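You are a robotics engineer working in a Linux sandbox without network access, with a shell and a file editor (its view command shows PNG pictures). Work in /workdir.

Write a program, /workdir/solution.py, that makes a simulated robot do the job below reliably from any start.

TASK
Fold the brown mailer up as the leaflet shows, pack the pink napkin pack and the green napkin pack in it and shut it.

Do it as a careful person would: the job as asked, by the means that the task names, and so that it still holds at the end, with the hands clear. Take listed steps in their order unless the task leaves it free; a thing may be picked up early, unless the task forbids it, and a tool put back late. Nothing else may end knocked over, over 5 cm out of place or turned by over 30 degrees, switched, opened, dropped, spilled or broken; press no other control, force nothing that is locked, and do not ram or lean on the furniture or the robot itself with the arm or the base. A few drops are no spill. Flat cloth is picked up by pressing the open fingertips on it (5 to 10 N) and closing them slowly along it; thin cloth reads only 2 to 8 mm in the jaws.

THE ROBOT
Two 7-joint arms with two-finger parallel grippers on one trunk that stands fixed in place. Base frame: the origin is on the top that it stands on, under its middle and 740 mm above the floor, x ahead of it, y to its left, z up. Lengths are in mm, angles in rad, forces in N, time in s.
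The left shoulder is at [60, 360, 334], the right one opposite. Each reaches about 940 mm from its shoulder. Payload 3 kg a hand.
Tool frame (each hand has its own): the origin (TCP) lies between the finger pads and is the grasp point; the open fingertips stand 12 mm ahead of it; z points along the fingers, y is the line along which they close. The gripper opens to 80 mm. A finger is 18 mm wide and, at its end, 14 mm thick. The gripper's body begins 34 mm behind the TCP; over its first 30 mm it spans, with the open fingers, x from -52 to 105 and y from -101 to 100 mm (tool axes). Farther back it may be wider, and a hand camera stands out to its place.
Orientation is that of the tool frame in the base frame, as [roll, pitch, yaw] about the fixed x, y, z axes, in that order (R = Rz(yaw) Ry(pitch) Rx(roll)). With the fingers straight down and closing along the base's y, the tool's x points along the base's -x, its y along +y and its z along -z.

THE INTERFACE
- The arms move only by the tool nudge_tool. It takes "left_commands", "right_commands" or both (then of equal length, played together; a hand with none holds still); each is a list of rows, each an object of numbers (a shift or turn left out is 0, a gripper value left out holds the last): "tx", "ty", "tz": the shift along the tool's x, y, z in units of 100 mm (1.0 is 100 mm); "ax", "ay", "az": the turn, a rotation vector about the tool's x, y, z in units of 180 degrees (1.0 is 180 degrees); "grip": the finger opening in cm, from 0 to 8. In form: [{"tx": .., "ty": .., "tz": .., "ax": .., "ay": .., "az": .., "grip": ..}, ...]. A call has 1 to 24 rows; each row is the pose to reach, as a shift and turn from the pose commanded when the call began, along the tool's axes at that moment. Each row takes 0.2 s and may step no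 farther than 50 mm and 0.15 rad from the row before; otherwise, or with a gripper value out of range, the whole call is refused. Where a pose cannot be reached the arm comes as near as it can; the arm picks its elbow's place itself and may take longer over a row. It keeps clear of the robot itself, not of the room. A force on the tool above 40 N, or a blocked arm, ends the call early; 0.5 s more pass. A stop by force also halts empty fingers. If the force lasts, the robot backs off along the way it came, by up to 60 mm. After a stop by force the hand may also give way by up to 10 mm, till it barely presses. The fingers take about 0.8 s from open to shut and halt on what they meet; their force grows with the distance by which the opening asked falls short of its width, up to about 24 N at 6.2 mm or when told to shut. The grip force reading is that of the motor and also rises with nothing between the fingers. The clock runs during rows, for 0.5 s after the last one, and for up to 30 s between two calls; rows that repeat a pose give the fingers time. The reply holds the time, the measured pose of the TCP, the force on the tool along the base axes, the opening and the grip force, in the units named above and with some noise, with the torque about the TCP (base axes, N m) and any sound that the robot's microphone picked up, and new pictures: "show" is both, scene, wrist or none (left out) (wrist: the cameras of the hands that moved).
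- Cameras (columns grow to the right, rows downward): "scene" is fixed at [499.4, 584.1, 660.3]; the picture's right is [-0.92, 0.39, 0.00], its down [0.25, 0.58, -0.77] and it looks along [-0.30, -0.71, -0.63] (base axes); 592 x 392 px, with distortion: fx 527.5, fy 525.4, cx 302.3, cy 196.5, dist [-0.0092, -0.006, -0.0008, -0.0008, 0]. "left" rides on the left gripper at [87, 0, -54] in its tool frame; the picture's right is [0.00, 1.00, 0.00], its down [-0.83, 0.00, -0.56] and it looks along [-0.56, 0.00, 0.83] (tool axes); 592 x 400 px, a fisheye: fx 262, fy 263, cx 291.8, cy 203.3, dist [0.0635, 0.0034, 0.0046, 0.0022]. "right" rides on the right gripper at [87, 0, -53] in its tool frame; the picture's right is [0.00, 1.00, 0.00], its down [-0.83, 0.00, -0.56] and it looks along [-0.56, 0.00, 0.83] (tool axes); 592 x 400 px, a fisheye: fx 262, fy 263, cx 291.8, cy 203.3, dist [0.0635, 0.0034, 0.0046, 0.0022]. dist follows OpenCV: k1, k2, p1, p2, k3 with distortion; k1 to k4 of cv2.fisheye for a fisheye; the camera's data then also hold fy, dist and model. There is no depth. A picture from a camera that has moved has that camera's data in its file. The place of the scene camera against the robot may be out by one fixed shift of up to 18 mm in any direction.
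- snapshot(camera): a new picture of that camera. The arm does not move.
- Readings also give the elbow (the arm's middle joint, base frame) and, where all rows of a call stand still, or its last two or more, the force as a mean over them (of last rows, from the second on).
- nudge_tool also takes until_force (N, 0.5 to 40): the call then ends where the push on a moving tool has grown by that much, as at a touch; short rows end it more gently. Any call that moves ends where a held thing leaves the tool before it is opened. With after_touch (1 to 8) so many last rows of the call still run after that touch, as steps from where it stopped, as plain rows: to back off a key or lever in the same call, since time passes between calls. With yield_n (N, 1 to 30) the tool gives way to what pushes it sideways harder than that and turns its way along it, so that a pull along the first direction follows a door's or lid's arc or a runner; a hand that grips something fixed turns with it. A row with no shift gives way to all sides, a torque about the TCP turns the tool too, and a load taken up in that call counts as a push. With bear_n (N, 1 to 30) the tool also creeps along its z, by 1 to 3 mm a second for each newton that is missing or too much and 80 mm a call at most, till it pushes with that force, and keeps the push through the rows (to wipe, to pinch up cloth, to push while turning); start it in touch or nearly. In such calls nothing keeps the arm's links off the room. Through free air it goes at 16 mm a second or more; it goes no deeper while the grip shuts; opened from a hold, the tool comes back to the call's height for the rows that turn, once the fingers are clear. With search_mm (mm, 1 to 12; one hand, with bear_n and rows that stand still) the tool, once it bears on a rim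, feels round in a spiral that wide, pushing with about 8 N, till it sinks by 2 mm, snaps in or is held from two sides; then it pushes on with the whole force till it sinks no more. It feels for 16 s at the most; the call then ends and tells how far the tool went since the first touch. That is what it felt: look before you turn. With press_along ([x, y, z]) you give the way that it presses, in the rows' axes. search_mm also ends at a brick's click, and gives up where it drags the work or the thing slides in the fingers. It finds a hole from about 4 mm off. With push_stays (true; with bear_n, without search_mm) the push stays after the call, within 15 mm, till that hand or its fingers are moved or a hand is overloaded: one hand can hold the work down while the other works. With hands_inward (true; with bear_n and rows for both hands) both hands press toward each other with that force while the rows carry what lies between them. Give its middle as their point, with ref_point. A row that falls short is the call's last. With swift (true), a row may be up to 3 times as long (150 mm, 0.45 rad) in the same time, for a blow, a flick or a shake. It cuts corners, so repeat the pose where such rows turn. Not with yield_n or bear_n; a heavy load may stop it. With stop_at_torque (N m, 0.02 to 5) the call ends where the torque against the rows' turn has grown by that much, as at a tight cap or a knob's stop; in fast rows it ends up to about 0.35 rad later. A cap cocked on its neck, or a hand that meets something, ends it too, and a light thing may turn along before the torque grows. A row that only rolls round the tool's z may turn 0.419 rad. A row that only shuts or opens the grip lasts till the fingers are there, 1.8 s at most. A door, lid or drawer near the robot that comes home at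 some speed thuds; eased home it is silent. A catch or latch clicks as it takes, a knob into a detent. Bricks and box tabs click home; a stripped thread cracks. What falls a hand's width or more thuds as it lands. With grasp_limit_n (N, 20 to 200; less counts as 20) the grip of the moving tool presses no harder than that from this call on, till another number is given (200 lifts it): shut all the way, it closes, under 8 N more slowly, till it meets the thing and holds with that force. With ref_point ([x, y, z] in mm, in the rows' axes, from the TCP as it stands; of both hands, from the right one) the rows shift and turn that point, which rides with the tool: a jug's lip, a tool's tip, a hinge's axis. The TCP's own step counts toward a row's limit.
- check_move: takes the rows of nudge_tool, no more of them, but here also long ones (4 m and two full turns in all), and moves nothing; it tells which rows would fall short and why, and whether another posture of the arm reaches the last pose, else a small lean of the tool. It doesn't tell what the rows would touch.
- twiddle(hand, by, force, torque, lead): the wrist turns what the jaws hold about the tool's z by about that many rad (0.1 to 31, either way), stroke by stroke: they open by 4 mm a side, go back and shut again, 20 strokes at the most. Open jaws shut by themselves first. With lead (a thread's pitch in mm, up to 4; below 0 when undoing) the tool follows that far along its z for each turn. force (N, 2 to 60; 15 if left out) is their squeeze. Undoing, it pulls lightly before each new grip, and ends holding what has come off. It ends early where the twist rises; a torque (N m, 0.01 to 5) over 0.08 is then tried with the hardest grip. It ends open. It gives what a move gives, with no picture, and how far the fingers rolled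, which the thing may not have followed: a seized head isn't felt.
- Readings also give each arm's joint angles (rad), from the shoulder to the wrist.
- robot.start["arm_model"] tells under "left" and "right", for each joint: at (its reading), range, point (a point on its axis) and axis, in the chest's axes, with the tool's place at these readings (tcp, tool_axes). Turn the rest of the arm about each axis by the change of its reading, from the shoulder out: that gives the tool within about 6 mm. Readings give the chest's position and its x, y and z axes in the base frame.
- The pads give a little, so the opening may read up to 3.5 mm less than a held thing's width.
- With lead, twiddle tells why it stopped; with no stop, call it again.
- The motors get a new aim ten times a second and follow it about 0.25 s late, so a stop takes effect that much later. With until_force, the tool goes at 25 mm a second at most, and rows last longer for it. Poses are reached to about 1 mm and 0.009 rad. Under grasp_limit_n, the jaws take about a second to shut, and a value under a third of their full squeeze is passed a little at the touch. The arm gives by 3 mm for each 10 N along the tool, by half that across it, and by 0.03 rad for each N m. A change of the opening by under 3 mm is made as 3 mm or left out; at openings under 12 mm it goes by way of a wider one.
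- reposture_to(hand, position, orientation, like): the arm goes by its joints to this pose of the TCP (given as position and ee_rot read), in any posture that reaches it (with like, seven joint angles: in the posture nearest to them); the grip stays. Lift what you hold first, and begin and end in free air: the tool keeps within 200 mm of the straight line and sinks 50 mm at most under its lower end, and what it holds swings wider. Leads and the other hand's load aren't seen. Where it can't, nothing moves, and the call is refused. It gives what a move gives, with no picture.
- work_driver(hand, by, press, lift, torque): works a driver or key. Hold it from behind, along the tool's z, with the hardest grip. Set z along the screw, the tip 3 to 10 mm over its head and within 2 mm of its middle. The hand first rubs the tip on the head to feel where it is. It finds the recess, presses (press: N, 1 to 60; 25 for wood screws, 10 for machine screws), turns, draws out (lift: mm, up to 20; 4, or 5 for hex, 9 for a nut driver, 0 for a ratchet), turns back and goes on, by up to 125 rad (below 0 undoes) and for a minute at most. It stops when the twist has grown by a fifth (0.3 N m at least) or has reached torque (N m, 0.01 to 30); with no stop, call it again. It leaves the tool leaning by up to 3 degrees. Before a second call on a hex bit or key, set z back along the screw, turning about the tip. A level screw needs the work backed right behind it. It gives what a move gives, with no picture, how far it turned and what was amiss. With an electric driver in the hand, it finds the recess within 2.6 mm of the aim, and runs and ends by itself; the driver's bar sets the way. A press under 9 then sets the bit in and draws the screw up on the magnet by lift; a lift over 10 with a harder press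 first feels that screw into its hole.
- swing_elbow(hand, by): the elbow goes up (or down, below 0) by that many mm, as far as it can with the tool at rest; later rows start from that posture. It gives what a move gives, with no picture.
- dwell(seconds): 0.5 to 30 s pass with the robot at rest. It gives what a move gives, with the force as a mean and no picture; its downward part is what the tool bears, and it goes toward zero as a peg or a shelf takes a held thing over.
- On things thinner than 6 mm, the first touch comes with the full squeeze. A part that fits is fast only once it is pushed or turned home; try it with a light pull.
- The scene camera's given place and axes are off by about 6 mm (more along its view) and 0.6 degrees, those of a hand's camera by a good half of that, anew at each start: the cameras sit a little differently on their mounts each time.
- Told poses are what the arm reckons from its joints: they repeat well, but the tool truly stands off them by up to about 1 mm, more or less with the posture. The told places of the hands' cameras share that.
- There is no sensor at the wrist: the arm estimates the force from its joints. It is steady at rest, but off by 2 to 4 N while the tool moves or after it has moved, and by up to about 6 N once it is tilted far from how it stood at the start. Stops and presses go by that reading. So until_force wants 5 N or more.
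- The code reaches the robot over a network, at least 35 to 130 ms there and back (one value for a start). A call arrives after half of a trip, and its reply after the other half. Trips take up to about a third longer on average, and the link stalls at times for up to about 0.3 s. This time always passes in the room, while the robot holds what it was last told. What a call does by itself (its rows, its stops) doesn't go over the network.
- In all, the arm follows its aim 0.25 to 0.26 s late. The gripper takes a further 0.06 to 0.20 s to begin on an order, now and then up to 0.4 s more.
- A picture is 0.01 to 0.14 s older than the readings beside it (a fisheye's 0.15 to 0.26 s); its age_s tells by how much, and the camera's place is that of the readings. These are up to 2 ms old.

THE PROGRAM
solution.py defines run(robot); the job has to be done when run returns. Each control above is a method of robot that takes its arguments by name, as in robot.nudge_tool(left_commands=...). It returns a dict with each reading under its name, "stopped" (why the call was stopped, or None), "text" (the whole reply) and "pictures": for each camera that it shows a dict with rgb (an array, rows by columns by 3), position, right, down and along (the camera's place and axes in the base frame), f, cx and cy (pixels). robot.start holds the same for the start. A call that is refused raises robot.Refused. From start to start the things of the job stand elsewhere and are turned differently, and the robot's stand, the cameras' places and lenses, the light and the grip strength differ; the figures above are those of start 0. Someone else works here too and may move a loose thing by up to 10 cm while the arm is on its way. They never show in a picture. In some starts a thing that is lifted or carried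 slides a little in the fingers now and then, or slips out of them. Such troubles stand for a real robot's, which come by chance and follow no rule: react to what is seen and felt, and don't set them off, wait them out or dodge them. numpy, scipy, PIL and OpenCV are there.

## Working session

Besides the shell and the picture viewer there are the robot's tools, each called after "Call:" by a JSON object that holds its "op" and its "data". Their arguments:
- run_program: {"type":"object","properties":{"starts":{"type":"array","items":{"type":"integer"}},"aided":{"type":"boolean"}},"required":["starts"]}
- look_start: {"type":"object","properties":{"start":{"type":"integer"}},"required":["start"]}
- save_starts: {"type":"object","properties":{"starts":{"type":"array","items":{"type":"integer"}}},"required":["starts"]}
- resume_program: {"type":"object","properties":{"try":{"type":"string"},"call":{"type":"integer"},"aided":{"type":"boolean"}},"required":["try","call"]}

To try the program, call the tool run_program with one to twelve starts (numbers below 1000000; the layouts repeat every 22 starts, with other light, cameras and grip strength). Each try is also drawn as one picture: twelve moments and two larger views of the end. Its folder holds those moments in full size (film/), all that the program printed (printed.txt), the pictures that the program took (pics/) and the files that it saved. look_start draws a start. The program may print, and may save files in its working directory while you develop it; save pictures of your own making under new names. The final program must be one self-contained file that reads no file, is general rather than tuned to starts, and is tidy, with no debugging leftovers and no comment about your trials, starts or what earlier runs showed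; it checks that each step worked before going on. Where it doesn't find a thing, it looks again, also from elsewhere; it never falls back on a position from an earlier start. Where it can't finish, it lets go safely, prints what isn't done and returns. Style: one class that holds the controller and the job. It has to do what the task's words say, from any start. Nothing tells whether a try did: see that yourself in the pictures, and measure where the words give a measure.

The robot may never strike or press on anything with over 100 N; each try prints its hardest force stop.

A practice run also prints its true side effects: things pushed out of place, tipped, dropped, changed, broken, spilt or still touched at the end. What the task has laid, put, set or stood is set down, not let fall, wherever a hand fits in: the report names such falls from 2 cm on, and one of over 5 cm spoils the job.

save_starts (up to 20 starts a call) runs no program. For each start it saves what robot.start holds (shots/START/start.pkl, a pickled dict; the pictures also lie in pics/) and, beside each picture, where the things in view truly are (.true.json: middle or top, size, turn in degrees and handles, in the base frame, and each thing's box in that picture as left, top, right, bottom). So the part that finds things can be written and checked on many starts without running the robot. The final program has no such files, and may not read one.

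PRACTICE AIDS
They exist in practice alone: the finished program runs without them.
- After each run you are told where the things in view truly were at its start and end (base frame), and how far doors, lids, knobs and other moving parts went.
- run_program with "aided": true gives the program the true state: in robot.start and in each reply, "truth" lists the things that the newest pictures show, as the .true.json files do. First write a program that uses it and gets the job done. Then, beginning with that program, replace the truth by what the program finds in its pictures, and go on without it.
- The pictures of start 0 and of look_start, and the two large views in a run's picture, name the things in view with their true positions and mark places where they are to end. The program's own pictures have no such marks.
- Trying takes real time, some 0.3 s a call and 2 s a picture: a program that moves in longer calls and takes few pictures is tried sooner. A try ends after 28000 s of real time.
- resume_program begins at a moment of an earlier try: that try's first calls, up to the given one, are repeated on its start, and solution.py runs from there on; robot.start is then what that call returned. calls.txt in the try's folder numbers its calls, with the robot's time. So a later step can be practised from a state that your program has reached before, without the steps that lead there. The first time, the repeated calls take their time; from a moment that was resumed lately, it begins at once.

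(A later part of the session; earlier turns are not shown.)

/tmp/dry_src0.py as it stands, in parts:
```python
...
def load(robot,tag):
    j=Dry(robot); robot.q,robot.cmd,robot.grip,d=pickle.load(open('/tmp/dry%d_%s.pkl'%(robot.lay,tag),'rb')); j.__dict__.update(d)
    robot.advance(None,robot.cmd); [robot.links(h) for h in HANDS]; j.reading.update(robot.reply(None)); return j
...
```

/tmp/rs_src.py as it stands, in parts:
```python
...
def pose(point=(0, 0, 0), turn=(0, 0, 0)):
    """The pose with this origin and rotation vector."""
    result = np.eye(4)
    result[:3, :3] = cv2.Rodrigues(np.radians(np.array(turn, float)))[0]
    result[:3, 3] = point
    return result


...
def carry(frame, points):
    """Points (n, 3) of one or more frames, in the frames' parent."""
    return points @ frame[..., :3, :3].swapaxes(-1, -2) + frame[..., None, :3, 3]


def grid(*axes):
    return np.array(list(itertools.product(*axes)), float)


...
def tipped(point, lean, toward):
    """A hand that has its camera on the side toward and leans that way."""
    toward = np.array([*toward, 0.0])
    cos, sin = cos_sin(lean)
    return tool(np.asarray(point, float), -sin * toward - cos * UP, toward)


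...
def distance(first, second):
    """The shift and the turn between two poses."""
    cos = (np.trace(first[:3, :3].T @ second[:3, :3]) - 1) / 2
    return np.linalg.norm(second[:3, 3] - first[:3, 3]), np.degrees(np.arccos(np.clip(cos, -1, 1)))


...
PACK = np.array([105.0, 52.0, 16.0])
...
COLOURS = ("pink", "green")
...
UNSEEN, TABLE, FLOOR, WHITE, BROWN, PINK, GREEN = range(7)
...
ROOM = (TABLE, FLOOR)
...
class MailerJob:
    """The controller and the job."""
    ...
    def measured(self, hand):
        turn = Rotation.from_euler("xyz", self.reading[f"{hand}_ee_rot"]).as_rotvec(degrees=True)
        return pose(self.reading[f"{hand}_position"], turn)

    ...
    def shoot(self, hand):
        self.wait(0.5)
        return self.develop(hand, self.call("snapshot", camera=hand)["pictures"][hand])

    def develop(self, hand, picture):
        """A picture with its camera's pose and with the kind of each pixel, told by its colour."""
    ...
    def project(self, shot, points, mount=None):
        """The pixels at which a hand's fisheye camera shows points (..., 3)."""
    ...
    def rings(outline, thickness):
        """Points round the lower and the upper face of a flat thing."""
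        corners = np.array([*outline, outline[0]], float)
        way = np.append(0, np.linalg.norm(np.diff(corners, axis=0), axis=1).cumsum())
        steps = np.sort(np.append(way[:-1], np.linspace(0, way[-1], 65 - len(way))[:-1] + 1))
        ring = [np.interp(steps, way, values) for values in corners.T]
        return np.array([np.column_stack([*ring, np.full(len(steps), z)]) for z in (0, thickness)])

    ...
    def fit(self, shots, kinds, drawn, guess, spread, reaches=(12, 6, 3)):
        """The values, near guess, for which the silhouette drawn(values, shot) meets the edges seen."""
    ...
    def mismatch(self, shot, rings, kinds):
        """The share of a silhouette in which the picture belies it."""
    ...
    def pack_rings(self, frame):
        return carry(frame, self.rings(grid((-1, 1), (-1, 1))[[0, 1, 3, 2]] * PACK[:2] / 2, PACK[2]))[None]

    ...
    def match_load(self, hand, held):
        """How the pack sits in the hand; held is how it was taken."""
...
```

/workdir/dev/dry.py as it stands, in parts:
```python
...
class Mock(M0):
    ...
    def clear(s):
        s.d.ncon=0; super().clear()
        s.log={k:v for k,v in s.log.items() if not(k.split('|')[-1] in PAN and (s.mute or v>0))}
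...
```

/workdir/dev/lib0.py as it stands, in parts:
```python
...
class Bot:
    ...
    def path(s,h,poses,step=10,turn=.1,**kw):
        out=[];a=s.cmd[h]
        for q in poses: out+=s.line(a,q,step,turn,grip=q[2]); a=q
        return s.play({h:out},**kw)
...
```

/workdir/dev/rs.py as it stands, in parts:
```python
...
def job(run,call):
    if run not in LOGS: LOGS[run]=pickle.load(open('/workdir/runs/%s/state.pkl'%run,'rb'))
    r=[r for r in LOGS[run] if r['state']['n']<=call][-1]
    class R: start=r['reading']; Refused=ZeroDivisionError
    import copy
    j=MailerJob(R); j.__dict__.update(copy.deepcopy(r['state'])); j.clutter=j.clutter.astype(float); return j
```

```bash
cd /workdir/dev; cat dbg.py; echo ------; cat dryjob.py; echo ------; cat dry.py; echo -----; cat x8.py; echo ----; cat mk.sh dryall.sh drysum.sh; cat rs.py dl.py ed.py
```

```text
import re, pickle, glob, time, copy, sys, traceback
np.set_printoptions(precision=1, suppress=True, linewidth=200)
TNAME={n:'brown mailer '+n.replace('tuck','tuck flap').replace('wing','lid wing') for n in PANELS if n!='base'}
def short(n): return ''.join(w[0] for w in n.split())+('d' if n=='lid' else '')
class Dev(MailerJob):
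    VERB=0; GUARD=True; SNAP=False
    def snap(s):
        if s.SNAP: s.note(s.robot.snapshot(camera='scene')); s.n+=1
    def __init__(s,robot):
        super().__init__(robot); s.mock=type(robot).__name__=='Mock'; s.truth={}; s.log=[]; s.note(robot.start); s.n=0; s.saved=[]
        if s.mock:
            for h in HANDS: T=np.eye(4); T[:3,3],T[:3,:3]=robot.cmd[h]; s.aim[h]=T
            if getattr(robot,'state',None): s.__dict__.update(robot.state)
        elif robot.start['time_s']>0:
            import base64,zlib
            s.__dict__.update(pickle.loads(zlib.decompress(base64.b64decode(STATE)))); s.note(robot.start); print('state at',s.n,[round(distance(s.aim[h],s.measured(h))[0]) for h in HANDS])
    def mark(s,tag=None):
        if tag: print('== %s: call %d t%.0f cpu%.0f'%(tag,s.n,s.reading['time_s'],time.process_time()))
        c=s.__dict__.pop('_c',None)
        if c is None or c[0] is not s.clutter: c=[s.clutter,np.clip(s.clutter,-400,400).astype(np.int16)]
        d=copy.deepcopy({k:v for k,v in s.__dict__.items() if k not in('robot','reading','log','mock','saved','clutter','debug','blank_rings','boxes','boxes_for','VERB','GUARD','SNAP')}); d['clutter']=c[1]; s._c=c
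        if s.mock:
            if tag: s.robot.dump('/workdir/dev/ck/%s.pkl'%tag.split()[0],d)
            return
        s.log.append(dict(state=d,reading={k:v for k,v in s.reading.items() if k not in('pictures','arm_model','text','truth')}))
    def flush(s):
        if not s.mock: pickle.dump(s.log,open('state.pkl','wb')); pickle.dump(s.saved,open('shots.pkl','wb'))
    def note(s,r):
        for t in r.get('truth') or []: s.truth[t['name']]=t
    def call(s,control,**a):
        r=super().call(control,**a); s.note(r); s.n+=1
        if r.get('heard'): print('   heard',r['heard'])
        for l in (r.get('text') or '').split('\n'):
            if l and not re.match(r'(left|right)(_| joints allow)|chest|time_s|stops so far|taken|heard|stopped in row|truth|picture',l): print('   TEXT',s.n,l[:200])
        return r
    def true_place(s): m=s.truth['brown mailer']; return np.array([*m['centre'][:2],m['yaw']],float)
    def true_pack(s,c): m=s.truth.get(c+' napkin pack'); return m and np.array([*m['centre'][:2],m['yaw']],float)
    def true_angles(s): return {n:s.truth[t]['now'] for n,t in TNAME.items() if t in s.truth}
    def off(s,place=None):
        place=s.place if place is None else place; p=s.true_place(); return np.append(lying(place)[:2,:2].T@(p-place)[:2],wrap(p[2]-place[2]))
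    def rep(s,tag,h=None):
        if s.place is None: return
        o='%d %s'%(s.n,tag); M=lying(s.place)
        if 'brown mailer' in s.truth:
            A=s.true_angles(); ch={n:v for n,v in A.items() if abs(v-getattr(s,'shown',{}).get(n,0))>1.4}; s.shown={**getattr(s,'shown',{}),**ch}
            o+=' M%+.0f%+.0f%+.0f'%tuple(s.off())+(' tilt%d'%s.truth['brown mailer']['tilt'] if s.truth['brown mailer']['tilt'] else '')+' '+' '.join('%s=%.0f'%(short(n),v) for n,v in ch.items())
        if h: o+=' |%s F%.0f,%.0f,%.0f w%.1f'%(h[0],*(M[:3,:3].T@s.reading[h+'_contact_force']),s.opening(h)); e=distance(s.aim[h],s.measured(h)); o+=' e%.0f'%e[0] if e[0]>1.5 else ''
        if s.mock and s.VERB>1: o+=' '+str(s.robot.touched()).replace("'",'')
        print(o)
    def move(s,hand,leg,*a,**k):
        f=sys._getframe(1); tag=[n for n,v in f.f_locals.items() if v is leg]; tag=tag[0] if tag else f.f_code.co_name
        try: super().move(hand,leg,*a,**k)
        finally:
            s.snap(); s.mark()
            if s.VERB: s.rep(tag,hand)
    def opening(s,h): w=super().opening(h); return max(w,1) if s.mock else w
    def wait(s,t): super().wait(t); s.mark()
    def take_posture(s,hand,joints,like=None):
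        super().take_posture(hand,joints,like); s.snap(); s.SNAP and s.rep('posture',hand); s.mark(); e=np.abs(s.joints(hand)-joints).max()
        if e>.15: print('   posture',hand,'off %.2f'%e,like is not None)
    def hauls(s,goal):
        r=super().hauls(goal)
        for hand,_,q,route in r: print('haul',hand,route[0],route[8],route[-1])
        if not r: print('no haul to',goal)
        return r
    def drag(s,shift): print('drag',shift); return super().drag(shift)
    def prepare(s,tasks):
        t0=time.process_time(); t,c=super().prepare(tasks); print('prepared',t.hand,'side',t.side,s.place,'hold',[i for i,h in enumerate(t.holds) if h is c[0][0]],'cpu%.0f'%(time.process_time()-t0),'gap %.0f'%s.plan(lying(s.place)[None],t)[0][0]); return t,c
    def pick(s,hand,colour,stroke,joints): print('pick',hand,colour,s.packs[colour],joints,'lean %.0f'%np.degrees(np.arccos(-stroke[0][0][0][2,2]))); return super().pick(hand,colour,stroke,joints)
    def set_down(s,hand,stroke,spot,joints): print('set down',spot); return super().set_down(hand,stroke,spot,joints)
    def until(s,done,what,*a,**k):
        s.mark(what); super().until(done,what,*a,**k)
class Guarded(Dev):
    def shoot(s,hand):
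        shot=super().shoot(hand); f=sys._getframe(1); tags=[]
        while f and len(tags)<4:
            if f.f_code.co_name[0]!='<' and f.f_code.co_name not in tags: tags.append(f.f_code.co_name)
            f=f.f_back
        pic={k:v for k,v in shot.items() if k not in('kind','rgb','frame')}; pic['png']=cv2.imencode('.png',shot['rgb'].astype(np.uint8))[1]
        s.mark(); s.saved.append(dict(tags=tags,n=s.n,hand=hand,pic=pic,state=s.log[-1]['state'],tool=s.measured(hand),joints={k:s.joints(k) for k in HANDS})); return shot
    def check(s,tag):
        if 'brown mailer' not in s.truth: print(tag,s.place,' '.join('%s=%.0f'%(short(n),v) for n,v in s.angles.items() if abs(v)>2)); return
        e=s.off(); A=s.true_angles(); d={n:s.angles[n]-v for n,v in A.items()}
        bad=np.hypot(*e[:2])>3 or abs(e[2])>1.5 or max(map(abs,d.values()))>8
        print('%d %s %s err'%(s.n,tag,s.place),e,' '.join('%s=%.0f%+.0f'%(short(n),A[n],v) for n,v in d.items() if abs(v)>2.5),'BAD'*int(bad))
        if bad and s.GUARD: s.place=s.true_place(); s.angles.update(A); s.seen_angles=dict(s.angles)
    def survey(s):
        if s.place is not None: return
        super().survey(); s.check('survey'); print('table',s.table.round(3).tolist()); s.mark()
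    def match_mailer(s,shots):
        r=super().match_mailer(shots); s.bad=getattr(s,'bad',[])+[round(float(r[0]),3)]; return r
    def find_mailer(s):
        s.bad=[]
        try: super().find_mailer()
        except Setback as e:
            if not(s.GUARD and s.truth): raise
            print('FIND FAILED',e)
        s.check('find%s'%s.bad); s.mark()
    def match_pack(s,shots,colour):
        p=super().match_pack(shots,colour); t=s.true_pack(colour)
        if p is None or t is None: print('  %d pack'%s.n,colour,p,t); return p
        e=p-t; e[2]=wrap(2*e[2])/2; print('  %d pack'%s.n,colour,p,'err',e,'z',s.truth[colour+' napkin pack']['centre'][2],'tilt',s.truth[colour+' napkin pack'].get('tilt')); return p
    def match_load(s,hand,held):
        r=super().match_load(hand,held); t=s.truth.get(s.carried+' napkin pack'); c=carry(r,np.array([[0,0,8.]]))[0]
        print('  %d load'%s.n,c,'taken',carry(held,np.array([[0,0,8.]]))[0],'turn %.0f'%distance(r,held)[1],'true',t and (carry(np.linalg.inv(s.measured(hand)),np.array([t['centre']]))[0],t.get('tilt'))); return r
    def glance(s,hand):
        try: super().glance(hand)
        finally: r=s.debug; print('  %d glance'%s.n,r[0]-s.place,'%.3f %.3f'%r[1:],'true',s.true_place()-s.place if s.truth else '')
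class Blind(Dev):
    TAB={0:(396,-736),3:(298,-446),8:(298,-444),13:(395,-640),14:(347,-793),15:(394,-742),17:(444,-640),5:(396,-640),19:(646,-443),20:(640,-846)}
    def shoot(s,hand): return None
    def glance(s,hand): pass
    def survey(s):
        if s.place is not None: return
        for hand in HANDS: s.rise(hand, max(0, TALLEST + 72 - s.aim[hand][2, 3]))
        s.rest(*HANDS)
        if not getattr(s,'NOTOUR',0): s.tour(*OVERVIEWS, ((190, 0), -50, 30, 520), ((190, 0), 50, 30, 520))
        s.place=s.true_place(); lay=s.robot.lay; e=s.robot.edge; y=s.TAB.get(lay,(0,np.clip(-643+1.1*s.place[1],-846,-444)))[1]
        s.table=np.array([(1,0,e),(-1,0,738-e),(0,1,y+1286),(0,-1,-y)],float)
        x0,y0={19:(363,-122),20:(378,-521)}.get(lay,(-330,-210)); u=((MAP[...,0]>x0)&(MAP[...,0]<x0+193)&(MAP[...,1]>y0)&(MAP[...,1]<y0+420)).astype(np.uint8)
        s.clutter=CELL*(cv2.distanceTransform(1-u,cv2.DIST_L2,5).clip(0,999)-cv2.distanceTransform(u,cv2.DIST_L2,5))
        for c in COLOURS: s.packs[c]=s.true_pack(c)
    def match_mailer(s,shots): return 0,s.true_place(),{**s.angles,**s.true_angles()}
    def match_pack(s,shots,colour): return s.true_pack(colour)
    def match_load(s,hand,held): return held
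def Job(robot): return (Blind if type(robot).__name__=='Mock' else Guarded)(robot)
class Tee:
    """prints go to log.txt; only lines that start with ! are shown"""
    def __init__(s): s.f=open('log.txt','w'); s.o=sys.stdout; s.b=''
    def write(s,t):
        s.f.write(t); s.f.flush(); s.b+=t
        while '\n' in s.b:
            l,s.b=s.b.split('\n',1)
            if l.startswith(('Setback','NOT DONE','== end','Traceback')): s.o.write(l[:130]+'\n')
    def flush(s): pass
def drive(robot,f,verb=1,quiet=True):
    import contextlib
    with contextlib.redirect_stdout(Tee() if quiet and type(robot).__name__!='Mock' else sys.stdout):
        j=Job(robot); j.VERB=verb
        try: f(j)
        except Setback as e: print('NOT DONE',e)
        except Exception: traceback.print_exc(file=sys.stdout)
        finally: j.mark('end'); j.flush()
------

class Dry(Blind):
    def rep(s,*a): pass
    def opening(s,h):
        g=s.robot.grip[h]; return (52 if s.carried and s.loaded==h else 3) if g==0 else g
    def pick(s,hand,*a): s.loaded=hand; return super().pick(hand,*a)
    def call(s,control,**a):
        if s.place is not None: s.robot.put(s.place,s.angles)
        s.robot.mute=sys._getframe(3).f_code.co_name in('haul','fold','shut_lid')
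        r=super().call(control,**a); s.clicks+=2; return r
    def match_mailer(s,shots): return 0,s.place+np.random.randn(3)*(1,1,.4),dict(s.angles)
    def match_pack(s,shots,colour):
        if colour in s.packed: return np.array([*carry(lying(s.place),np.array([[*s.packed[colour],0]]))[0,:2],0])
        p=s.packs[colour].copy()
        if np.array_equal(p,s.place): p[:2]=carry(lying(s.place),np.array([[-30 if s.packed else 30,5,0.]]))[0,:2]
        return p
    def survey(s):
        super().survey(); 
        for c in COLOURS:
            s.packs[c][2]+=s.yaw
    def mark(s,tag=None):
        if tag: print('== %s: call %d t%.0f cpu%.0f'%(tag,s.n,s.reading['time_s'],time.process_time()))
        if tag and tag!='end': pickle.dump((dict(s.robot.q),dict(s.robot.cmd),dict(s.robot.grip),{k:v for k,v in s.__dict__.items() if k not in('robot','reading','log','until')}),open('/tmp/dry%d_%s.pkl'%(s.robot.lay,''.join(w[0] for w in tag.split())),'wb'))
    def move(s,hand,leg,*a,**k): return MailerJob.move(s,hand,leg,*a,**k)
def load(robot,tag):
    j=Dry(robot); robot.q,robot.cmd,robot.grip,d=pickle.load(open('/tmp/dry%d_%s.pkl'%(robot.lay,tag),'rb')); j.__dict__.update(d)
    robot.advance(None,robot.cmd); [robot.links(h) for h in HANDS]; j.reading.update(robot.reply(None)); return j
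def dry(robot,args):
    np.random.seed(0); opt=dict(a.split('=') for a in args)
    j=load(robot,opt['from']) if 'from' in opt else Dry(robot); j.yaw=float(opt.get('yaw',0))
    if 'to' in opt:
        u=j.until
        def until(done,what,*a,**k):
            if opt['to'] in what: j.mark(what); raise Setback('(stop)')
            u(done,what,*a,**k)
        j.until=until
    try: j.run()
    except Setback as e: print('NOT DONE',e)
    j.mark('end')
------
"""kinematics-only run: python3 dry.py START [verb]"""
import sys,time,numpy as np,mujoco,pickle
from mock import *
from mock import Mock as M0
class Mock(M0):
    def advance(s,A,B,T=.2,until=None,f0=None):
        for h in B:
            F=fk(h,s.q[h])[8]; s.d.joint(h).qpos=[*F[:3,3]/1000,*quat(F[:3,:3])]; s.aim(h,F[:3,3],F[:3,:3])
            for k in (1,-1): s.d.joint(f'{h}_f{k}').qpos=s.grip[h]/2000
        s.d.time+=T; mujoco.mj_kinematics(s.m,s.d)
    def idle(s,T): s.d.time+=T
    def clear(s):
        s.d.ncon=0; super().clear()
        s.log={k:v for k,v in s.log.items() if not(k.split('|')[-1] in PAN and (s.mute or v>0))}
    mute=False
    def force(s,h): return np.zeros(3)
    def put(s,place,angles):
        d=s.d; d.joint('base').qpos=[place[0]/1000,place[1]/1000,.0015,*quat(Rot.from_euler('z',place[2],degrees=True).as_matrix())]
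        for n,a in angles.items():
            if n!='base': d.qpos[s.adr[s.names.index(n.replace('tuck','tuck flap').replace('wing','lid wing'))]]=np.radians(a)
    def dump(s,*a): pass
if __name__=='__main__':
    t=time.time(); st=int(sys.argv[1]); r=Mock(st,warn=6); ns={}
    import glob
    src=''.join(open(f).read() for f in sorted(glob.glob('/workdir/dev/parts/*.py')))+open('/workdir/dev/dbg.py').read()+open('/workdir/dev/dryjob.py').read()
    open('/tmp/dry_src%d.py'%st,'w').write(src)
    exec(compile(src,'/tmp/dry_src%d.py'%st,'exec'),ns); ns['dry'](r,sys.argv[2:]); print('real %.0f'%(time.time()-t))
-----
def run(robot):
    Dev.GUARD=False; drive(robot,lambda j:j.run())
----
#!/bin/bash
cd /workdir/dev; cat parts/*.py dbg.py $1 > ../solution.py
python3 - $2 $3 >> ../solution.py <<'P'
import sys,pickle,glob,base64,zlib
st=None
if len(sys.argv)>2:
    L=pickle.load(open(glob.glob('/workdir/runs/%s/state.pkl'%(sys.argv[1] if '_' in sys.argv[1] else sys.argv[1]+'_*'))[0],'rb')); st=[r['state'] for r in L if r['state']['n']==int(sys.argv[2])][-1]
print('STATE=%r'%(st and base64.b64encode(zlib.compress(pickle.dumps(st)))))
P
#!/bin/bash
# dryall.sh "layouts" [opts]
L=$1; shift
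for l in $L; do echo $l; done | xargs -P 2 -I{} sh -c "OMP_NUM_THREADS=1 OPENBLAS_NUM_THREADS=1 timeout 1500 python3 -u /workdir/dev/dry.py {} $* > /tmp/d{}.txt 2>&1"
#!/bin/bash
for l in $1; do echo "#$l hauls $(grep -c ^haul /tmp/d$l.txt) drags $(grep -c ^drag /tmp/d$l.txt) picks $(grep -c ^pick /tmp/d$l.txt) gaps $(grep ^prepared /tmp/d$l.txt | awk '{printf "%s ",$NF}') $(grep '== end' /tmp/d$l.txt | cut -c8-)"; grep -h "Setback\|NOT DONE\|Error\|!!" /tmp/d$l.txt | cut -c1-130 | awk '!s[$0]++' | head -${2:-4}; done
# real state: job(run, call) gives a MailerJob as it stood then
import sys,glob,pickle,numpy as np,time
src=''.join(open(f).read() for f in sorted(glob.glob('/workdir/dev/parts/*.py'))); open('/tmp/rs_src.py','w').write(src); exec(compile(src,'/tmp/rs_src.py','exec'),globals())
np.set_printoptions(precision=1,suppress=True,linewidth=200)
LOGS={}
def job(run,call):
    if run not in LOGS: LOGS[run]=pickle.load(open('/workdir/runs/%s/state.pkl'%run,'rb'))
    r=[r for r in LOGS[run] if r['state']['n']<=call][-1]
    class R: start=r['reading']; Refused=ZeroDivisionError
    import copy
    j=MailerJob(R); j.__dict__.update(copy.deepcopy(r['state'])); j.clutter=j.clutter.astype(float); return j
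import sys,glob,time,numpy as np,pickle
from dry import *
src=''.join(open(f).read() for f in sorted(glob.glob('/workdir/dev/parts/*.py')))+open('/workdir/dev/dbg.py').read()+open('/workdir/dev/dryjob.py').read()
open('/tmp/dl_src.py','w').write(src); exec(compile(src,'/tmp/dl_src.py','exec'),globals())
def at(lay,tag): return load(Mock(lay,warn=6),tag)
def sub(f,a,b):
    f=f if '.' in f else __import__('glob').glob('/workdir/dev/parts/%s*'%f)[0]
    s=open(f).read(); assert s.count(a)==1,(f,a,s.count(a)); open(f,'w').write(s.replace(a,b))
```

```bash
cd /workdir/runs; ls | tail -30; ls 056_start44 | head -20; ls 056_start44/pics | wc -l; du -sh /workdir/runs; df -h /workdir | tail -1
```

```text
041_start8
042_start0
043_start0
044_start0
045_start0
046_start0
047_start0
048_start44
048_start45
048_start48
048_start49
048_start51
048_start55
048_start59
048_start61
049_start49
050_start49
051_start49
052_start49
053_start49
054_start59
055_start59
056_start44
056_start47
056_start48
056_start49
056_start51
056_start52
056_start59
056_start61
calls.txt
film
film.png
log.txt
pics
printed.txt
shots.pkl
solution.py
state.pkl
202
1.6G	/workdir/runs
/dev/vda        252G  3.9G   78G   5% /
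```

```bash
cd /workdir/runs; grep -n "crack" -B12 -A25 056_start44/log.txt | cut -c1-170; grep -c . 056_start44/log.txt; for s in 44 47 48 49 51 52 59 61; do echo $s; grep -h "load\| grip " 056_start$s/log.txt | grep -v "w[0-9]\.[0-9]" | cut -c1-150; done
```

```text
1-  35 pack pink [ 261.4 -487.9   51.3] err [ 0.4  0.1 -0.7] z 8.0 tilt 0
2-  35 pack green [151.8 217.5  88.2] err [-0.2  0.5  0.2] z 8.0 tilt 0
3-35 survey [ 261.6 -124.   128.7] err [ 1.1 -0.2  0.3]  
4-table [[-1.0, 0.002, 346.663], [-0.002, -1.0, 748.352], [1.0, -0.002, 397.471], [0.002, 1.0, 540.646]]
5-== laying the pink pack aside: call 35 t53 cpu4
6-== laying the green pack aside: call 35 t53 cpu4
7-pick right green [151.8 217.5  88.2] [ 0.8  0.5  0.6  2.2 -0.5  0.6  0.2] lean 0
8-38 above M+1-0+0  |r F0,-0,0 w80.0
9-  40 pack green [151.1 217.4  87.9] err [-0.9  0.4 -0.1] z 8.0 tilt 0
10-41 pick M+1-0+0  |r F1,1,1 w80.0
11-42 down M+1-0+0  |r F2,-1,1 w80.0
12:   heard crack
13-43 grip M+1-0+0  |r F2,-2,3 w46.3
14-44 pick M+1-0+0  |r F0,-1,-0 w46.3
15-set down [ 340. -580.   90.]
16-48 set_down M+1-0+0  |r F2,0,1 w46.3
17-49 set_down M+1-0+0  |r F1,-1,1 w46.3
18-50 set_down M+1-0+0  |r F1,-1,0 w80.0
19-51 above M+1-0+0  |r F-0,0,-2 w80.0
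20-  53 pack green [ 337.4 -579.5   89.6] err [-3.6  0.5 -0.4] z 8.0 tilt 0
21-== raising the front wall: call 53 t90 cpu6
22-drag [ 73.4 264. ]
23-  61 glance [-1.9 -1.7  0. ] 0.002 0.001 true [-0.6  1.   0.3]
24-62 drag M+1-0+0  |l F1,-1,-0 w60.0
25-63 down M+1-0+0  |l F3,-0,5 w59.9 e3
26-65 drag M+24-40+3  |l F-1,-1,4 w60.0
27-66 rise M+24-40+3  |l F1,-1,-2 w60.0
28-70 find[0.0] [297.6  -1.7 131.8] err [ 0.4 -3.6  0.2]  BAD
29-prepared right side left [297.6  -1.7 131.8] hold [0] cpu2 gap 13
30-  73 glance [0.  2.6 0.1] 0.004 0.002 true [2.4 2.7 0.2]
31-74 take_hold M+0-4+0  |l F1,-1,1 w80.0
32-75 close M+0-4+0  |l F-1,-1,-0 w80.0
33-76 steadied M+0-4+0  |l F5,-3,21 w80.0 e7
34-80 fold M+0-4+0  |r F1,-1,-0 w54.0
35-82 push M-1-1-1 fw=136 lfe=-3 rfe=-3 |r F1,-7,5 w54.2 e4
36-84 away M-1-1-1 fw=79 lfe=-1 rfe=-1 |r F2,1,-1 w54.0
37-88 leave_hold M-1-2-1  |l F0,-1,-0 w80.0
465
44
43 grip M+1-0+0  |r F2,-2,3 w46.3
515 grip M+0-1-0  |r F-0,2,2 w49.8
538 grip M+1+0+0  |r F-0,1,1 w49.7
  544 load [-28.2   0.   17.8] taken [-22.   0.   8.] turn 3 true (array([-22.2,  -0.1,  10.1]), 4)
567 grip M-0-0+0  |r F0,1,2 w46.2
  573 load [-30.8   0.   19.1] taken [-22.   0.   8.] turn 3 true (array([-21.4,  -1. ,   8.4]), 1)
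622 grip M-0-0+0  |r F-0,1,2 w45.8
  628 load [-31.8   0.   23.1] taken [-22.   0.   8.] turn 1 true (array([-20.4,  -0.4,  10.3]), 5)
678 grip M+0+0+0  |r F1,2,2 w45.7
  684 load [-30.3   0.   19.3] taken [-22.   0.   8.] turn 3 true (array([-20. ,  -0.9,   8.3]), 0)
732 grip M-0-1+0  |r F0,1,1 w45.5
  737 load [-32.8   0.   20.7] taken [-22.   0.   8.] turn 5 true (array([-20.7,  -0.2,   7.9]), 0)
787 grip M-1-1+0  |r F-1,1,1 w45.5
  794 load [-33.1   0.   19.1] taken [-22.   0.   8.] turn 4 true (array([-21.3,   0.4,   8.5]), 0)
845 grip M-1-2-0  |r F-3,1,0 w45.7
  854 load [-34.2   0.   18.8] taken [-22.   0.   8.] turn 4 true (array([-21.5,  -0.2,   8.7]), 0)
47
48
47 grip M+1-1+1  |l F1,-1,0 w49.3
66 grip M+1-1+1  |l F1,-1,1 w55.2
629 grip M-1-2+0  |l F-1,1,3 w54.2
660 grip M-1-2+0  |l F-0,0,1 w55.2
694 grip M-1-2+0  |l F0,0,1 w49.3
  702 load [-27.4   0.   15.5] taken [-22.   0.   8.] turn 2 true (array([-21.6,   0.7,   8.2]), 0)
49
46 grip M+1-0+1  |r F-1,-0,0 w49.9
67 grip M+1-0+1  |l F0,0,0 w49.2
568 grip M+1-0+1  |r F1,1,1 w49.9
604 grip M-0-1+1  |r F0,1,1 w49.9
  612 load [-28.2   0.   14.1] taken [-22.   0.   8.] turn 1 true (array([-23.4,  -0.5,   8.1]), 0)
637 grip M-1-1+1  |l F1,-0,1 w49.4
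  644 load [-26.9   0.   12.8] taken [-22.   0.   8.] turn 1 true (array([-19.2,  -0.4,   8.2]), 0)
51
46 grip M+1+0+1  |r F1,1,1 w49.1
64 grip M+1+0+1  |l F-1,0,1 w48.7
52
49 grip M-0+0+0  |l F-0,0,0 w49.9
682 grip M+0+0+1  |l F-0,0,1 w50.2
  690 load [-27.    0.   14.3] taken [-22.   0.   8.] turn 1 true (array([-20. ,   0.9,   8.6]), 0)
715 grip M-0-2+1  |l F1,1,-0 w50.0
738 grip M-0-2+1  |l F0,-1,-0 w50.0
  745 load [-26.8   0.   13.5] taken [-22.   0.   8.] turn 1 true (array([-20.3,  -0. ,   7.9]), 0)
59
46 grip M-1-1+0  |r F0,0,3 w50.2
517 grip M+1-0+0  |r F-1,-0,0 w50.0
  525 load [-23.7   0.   11.1] taken [-22.   0.   8.] turn 2 true (array([-20.7,   0.1,   7.2]), 2)
61
46 grip M+0-0-1  |r F-3,-1,2 w50.2
65 grip M+0-0-1  |l F0,0,-0 w50.2
531 grip M+0-2+0  |r F1,-0,0 w50.2
  539 load [-30.8   0.   14.1] taken [-22.   0.   8.] turn 2 true (array([-21.4,   0.3,   7.8]), 0)
563 grip M+1-2-0  |l F0,-1,1 w50.2
  570 load [-25.5   0.   13.7] taken [-22.   0.   8.] turn 1 true (array([-20.1,   0.4,   8.2]), 0)
```

```bash
cd /workdir/dev; grep -l crack ../runs/*/log.txt ../runs/*/printed.txt 2>/dev/null; cat t13.py | head -40; cat > t24.py <<'E'
from rs import *
import cv2
def shots(run,tag):
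    for s in pickle.load(open('/workdir/runs/%s/shots.pkl'%run,'rb')):
        if tag in s['tags']: yield s
def mk(run,s):
    j=job(run,s['n']); j.__dict__.update(s['state']); j.clutter=j.clutter.astype(float)
    pic=dict(s['pic']); pic['rgb']=cv2.imdecode(pic.pop('png'),1); return j,j.develop(s['hand'],pic)
if __name__=='__main__':
    ims=[]
    for run in ['056_start44','056_start49','056_start52','056_start61','056_start59','056_start48']:
        for s in list(shots(run,'match_load'))[:1]:
            j,shot=mk(run,s); t=s['state']['truth'][j.carried+' napkin pack']
            held=np.linalg.inv(j.grasp[1][2][0][0])
            im=cv2.resize(shot['rgb'].astype(np.uint8)[...,::-1].copy(),None,fx=2,fy=2,interpolation=cv2.INTER_CUBIC)
            r=j.project(shot,j.pack_rings(s['tool']@held))
            for p in r.reshape(-1,2): cv2.circle(im,tuple(int(v) for v in (p*2+.5)),1,(0,0,255),-1)
            ims.append(im[150:650,300:880])
    cv2.imwrite('../v/load.png',np.vstack([np.hstack(ims[:3]),np.hstack(ims[3:6])]))
E
python3 t24.py
```

```text
../runs/056_start44/log.txt
import sys,pickle,numpy as np,cv2
ns={}; exec(''.join(open('parts/'+f).read() for f in sorted(__import__('os').listdir('parts'))),ns); globals().update(ns)
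S=pickle.load(open('/workdir/runs/%s/shots.pkl'%sys.argv[1],'rb'))
for i,s in enumerate(S):
    if s['n']<140: print(i,s['n'],s['hand'],s['tags'],np.round(s['pic']['position']))
j=MailerJob.__new__(MailerJob)
out=[]
for i in map(int,sys.argv[2:]):
    s=S[i]; j.__dict__.update(s['state']); pic=dict(s['pic']); pic['rgb']=cv2.imdecode(pic['png'],1); shot=j.develop(s['hand'],pic)
    g=np.stack(np.meshgrid(np.arange(-240,240,.4),np.arange(130,-130,-.4),3.),-1)[:,:,0]
    out.append(j.sample(shot['rgb'],j.project(shot,carry(lying(j.place),g.reshape(-1,3)).reshape(g.shape)))[...,::-1])
if out: cv2.imwrite('/workdir/v/a.png',np.vstack(out).clip(0,255).astype(np.uint8))
```

View /workdir/v/load.png

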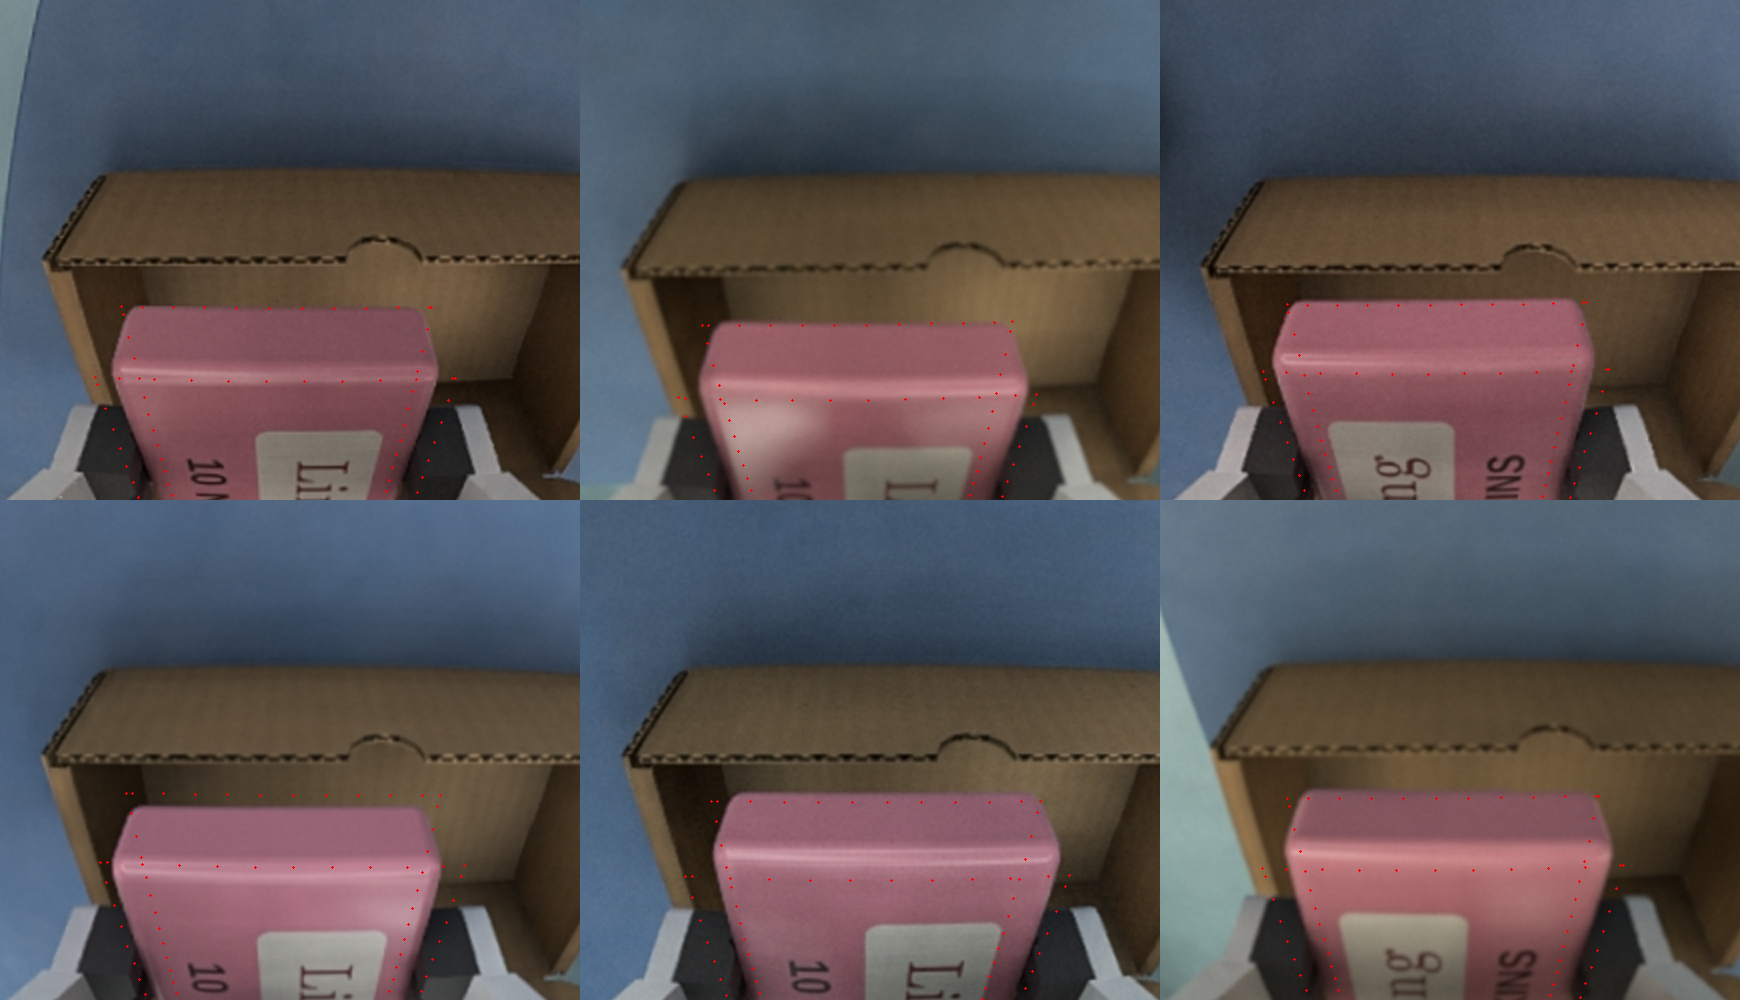

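```bash
cd /workdir/dev; cat > t25.py <<'E'
from t24 import *
import glob,os
data=[]
for run in sorted(os.path.basename(os.path.dirname(p)) for p in glob.glob('/workdir/runs/0[45]*/shots.pkl')):
    for s in list(shots(run,'match_load'))[:2]:
        if 'tool' not in s: continue
        try: j,shot=mk(run,s)
        except Exception as e: print(run,e); continue
        t=s['state']['truth'].get(j.carried+' napkin pack')
        if not t or s['state']['reading' if 0 else 'n'] is None: continue
        data.append((run,j,shot,s['tool'],carry(np.linalg.inv(s['tool']),np.array([t['centre']]))[0],t['tilt']))
    LOGS.clear()
def rounded(r):
    def pr(self,frame):
        c=grid((-1,1),(-1,1))[[0,1,3,2]]
        a=self.rings(c*(PACK[:2]/2-r),PACK[2]); b=self.rings(c*(PACK[:2]/2-r*.15),PACK[2]-2*r)+(0,0,r)
        return carry(frame,np.array([a,b]))
    return pr
held=np.linalg.inv(tipped((22,0,4),0,(1,0)))
for r in (0.01,2,3,4):
    MailerJob.pack_rings=rounded(r); out=[]
    for run,j,shot,tool_,true,tilt in data:
        j.shoot=lambda h:shot; j.measured=lambda h:tool_
        f=j.match_load(shot['hand'],held); c=carry(f,np.array([[0,0,8.]]))[0]; out.append([*(c-true)[[0,2]],distance(f,held)[1]-tilt])
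    out=np.array(out); print(r,out.mean(0),out.std(0)); print(out.T)
print([d[0][4:]+d[1].carried for d in data])
E
time python3 t25.py
```

```text
Traceback (most recent call last):
  File "/workdir/dev/t25.py", line 5, in <module>
    for s in list(shots(run,'match_load'))[:2]:
             ~~~~^^^^^^^^^^^^^^^^^^^^^^^^^
  File "/workdir/dev/t24.py", line 5, in shots
    if tag in s['tags']: yield s
              ~^^^^^^^^
KeyError: 'tags'

real	0m0.936s
user	0m0.529s
sys	0m0.171s
```

```bash
cd /workdir/dev; sed -i "s/if tag in s\['tags'\]/if tag in s.get('tags',())/" t24.py; time python3 t25.py
```

```text
0.01 [-5.5  5.8  0.9] [2.6 2.  0.9]
[[ -2.7  -2.2  -2.8  -2.6  -6.2 -10.   -5.8  -4.5  -8.5  -7.   -6.7  -2.8 -10.   -5.4]
 [  5.2   4.2   3.2   3.3   7.7  11.1   7.3   5.9   5.3   5.7   5.7   3.7   6.8   5.4]
 [  0.1   0.4   0.6   0.6  -1.1   2.4   1.8   1.3   1.2   1.4   1.1  -0.4   2.2   1.1]]
2 [-2.1  3.9  1.2] [2.7 2.1 1. ]
[[ 2.5  1.8 -6.4  1.4 -1.5 -5.2 -1.9 -0.4 -3.8 -2.4 -2.4 -5.1 -5.3 -1.4]
 [ 1.7  1.9  7.1  1.   4.8  8.1  5.   3.7  2.2  2.9  3.2  6.6  3.9  2.9]
 [ 0.6  0.6  3.4  0.8 -0.7  1.6  1.7  1.2  0.5  0.9  0.6  2.9  1.6  0.7]]
3 [0.2 2.5 1.1] [2.8 2.2 0.9]
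[[ 5.7  4.3 -4.6  3.8  0.3 -2.7 -0.1  1.8 -2.3 -0.3 -0.2 -2.3 -1.5  1. ]
 [-0.5  0.5  6.1 -0.4  3.8  6.6  4.   2.5  1.3  1.5  1.9  4.8  1.4  1.3]
 [ 1.3  0.9  3.4  1.3 -0.8  1.3  1.8  1.   0.8  0.7  0.5  2.2  0.5  0.3]]
4 [2.6 0.9 0.7] [2.7 2.  0.9]
[[ 6.6  6.2 -1.8  6.   2.6 -1.1  2.1  4.5  0.   1.6  2.1  5.1 -0.2  3.1]
 [-0.9 -0.6  4.3 -1.6  2.3  5.6  2.6  0.9 -0.2  0.4  0.5 -0.7  0.8 -0.2]
 [ 1.   1.   2.7  1.5 -0.5  1.3  1.4  0.6  0.5  0.7  0.2 -1.3  0.9  0.2]]
['start0pink', 'start0green', 'start55pink', 'start55green', 'start44pink', 'start44green', 'start48pink', 'start49pink', 'start49green', 'start52pink', 'start52green', 'start59pink', 'start61pink', 'start61green']
real	0m21.232s
user	0m18.005s
sys	0m2.704s
```

```bash
cd /workdir/dev; cat >> t25.py <<'E'
def match_load(self, hand, held):
    def slid(values):
        return pose((values[0], 0, sink), (0, values[1], 0)) @ held
    shot = self.shoot(hand)
    kinds = (PINK + COLOURS.index(self.carried), WHITE), (*ROOM, BROWN)
    tcp = self.measured(hand); res=[]
    for sink in (0,4,8):
        guess = min(grid(range(-18, 19, 6), range(-12, 37, 8)), key=lambda values: np.abs(values).sum() / 2e3
                + self.mismatch(shot, self.pack_rings(tcp @ slid(values)), (kinds[0][0], kinds[1])))
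        v=self.fit([shot], kinds, lambda values, shot: self.project(shot, self.pack_rings(tcp @ slid(values))), guess, (5, 5))
        res.append((np.abs(self.debug[1]).mean(),slid(v)))
    print(np.array([r[0] for r in res])*10,end=' ')
    return res[0][1]
MailerJob.match_load=match_load
for r in (3,3.5,4):
    MailerJob.pack_rings=rounded(r); out=[]
    for run,j,shot,tool_,true,tilt in data:
        j.shoot=lambda h:shot; j.measured=lambda h:tool_
        f=j.match_load(shot['hand'],held); c=carry(f,np.array([[0,0,8.]]))[0]; out.append([*(c-true)[[0,2]],distance(f,held)[1]-tilt, true[0]+22,true[2]-8,tilt])
    out=np.array(out); print(); print(r,out.mean(0),out.std(0)); print(out.T)
E
sed -i 's/for r in (0.01,2,3,4):/for r in ():/' t25.py; time python3 t25.py
```

```text
['start0pink', 'start0green', 'start55pink', 'start55green', 'start44pink', 'start44green', 'start48pink', 'start49pink', 'start49green', 'start52pink', 'start52green', 'start59pink', 'start61pink', 'start61green']
[12.4 13.2  8.5] [10.7 11.8  6.3] [12.3 11.5  7.5] [11.1 13.8  9.6] [12.3  6.   6.7] [10.9 12.3 11.8] [11.2  8.   9. ] [8.9 7.5 9.1] [10.   8.1  6.1] [8.5 5.4 7.8] [9.  8.1 8.6] [12.2 15.2  7.4] [8.5 5.6 8. ] [10.4  6.7  8.2] 
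3 [3.2 0.1 0.8 1.  0.7 1.3] [2.  0.5 0.7 1.  1.7 2.9]
[[ 7.2  4.2  3.2  3.1  5.   4.9  4.3  5.  -0.7  2.1  1.7  3.1 -0.1  2.5]
 [-1.7  0.5 -0.1  0.2  0.1  0.5  0.3  0.2 -0.  -0.4  0.4  0.4  0.3  0.1]
 [ 2.   0.9  0.9  0.8  1.8  1.1  1.2  0.8  0.3  0.7  0.7 -1.1  0.4  0.8]
 [ 1.8  0.1  0.9  1.8 -0.2  0.6  0.4 -1.4  2.8  2.   1.7  1.3  0.6  1.9]
 [ 6.4 -0.2  0.5  0.1  2.1  0.4  0.2  0.1  0.2  0.6 -0.1 -0.8 -0.2  0.2]
 [11.   0.   0.   0.   4.   1.   0.   0.   0.   0.   0.   2.   0.   0. ]]
[11.5 12.7  6.3] [11.  11.4  5.9] [12.3 11.1  7.6] [12.8 12.1  8.2] [11.5  6.3  7.6] [12.2 14.1 11.9] [10.2  7.5  9.6] [8.  8.3 9.6] [9.9 8.1 6.2] [7.2 6.8 8.7] [7.9 9.1 8.8] [12.7 13.9  6.5] [7.9 6.8 9. ] [7.8 7.3 8.8] 
3.5 [ 3.6 -0.   0.6  1.   0.7  1.3] [2.  0.5 0.6 1.  1.7 2.9]
[[ 7.4  4.6  3.6  3.5  5.4  5.3  4.7  5.4 -0.3  2.5  2.1  3.5  0.3  2.9]
 [-1.8  0.5 -0.2  0.1 -0.   0.4  0.2  0.1 -0.2 -0.5  0.3  0.3  0.2 -0.1]
 [ 1.7  0.7  0.7  0.6  1.5  0.9  0.9  0.5  0.1  0.5  0.4 -0.9  0.   0.4]
 [ 1.8  0.1  0.9  1.8 -0.2  0.6  0.4 -1.4  2.8  2.   1.7  1.3  0.6  1.9]
 [ 6.4 -0.2  0.5  0.1  2.1  0.4  0.2  0.1  0.2  0.6 -0.1 -0.8 -0.2  0.2]
 [11.   0.   0.   0.   4.   1.   0.   0.   0.   0.   0.   2.   0.   0. ]]
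[11.3 11.6  6.5] [11.2  9.8  5.5] [12.7  9.8  7.7] [13.5 11.3  6.6] [11.2  6.8  8. ] [12.2 14.3 13.3] [10.   8.2  9.9] [7.4 9.2 9.9] [9.4 7.6 6.8] [6.4 8.4 8.1] [7.1 9.8 9.4] [13.7 12.2  5.5] [7.8 8.4 9.7] [7.1 8.3 9.1] 
4 [ 4.  -0.2  0.4  1.   0.7  1.3] [2.  0.5 0.5 1.  1.7 2.9]
[[ 7.7  5.   4.   3.9  5.8  5.7  5.1  5.8  0.1  2.9  2.5  3.9  0.8  3.1]
 [-1.9  0.3 -0.3  0.1 -0.1  0.3  0.1  0.  -0.3 -0.6  0.1  0.2  0.1 -0.2]
 [ 1.4  0.4  0.5  0.4  1.2  0.7  0.6  0.2  0.4  0.1  0.1 -0.6  0.3  0.1]
 [ 1.8  0.1  0.9  1.8 -0.2  0.6  0.4 -1.4  2.8  2.   1.7  1.3  0.6  1.9]
 [ 6.4 -0.2  0.5  0.1  2.1  0.4  0.2  0.1  0.2  0.6 -0.1 -0.8 -0.2  0.2]
 [11.   0.   0.   0.   4.   1.   0.   0.   0.   0.   0.   2.   0.   0. ]]
real	0m21.186s
user	0m20.385s
sys	0m2.010s
```

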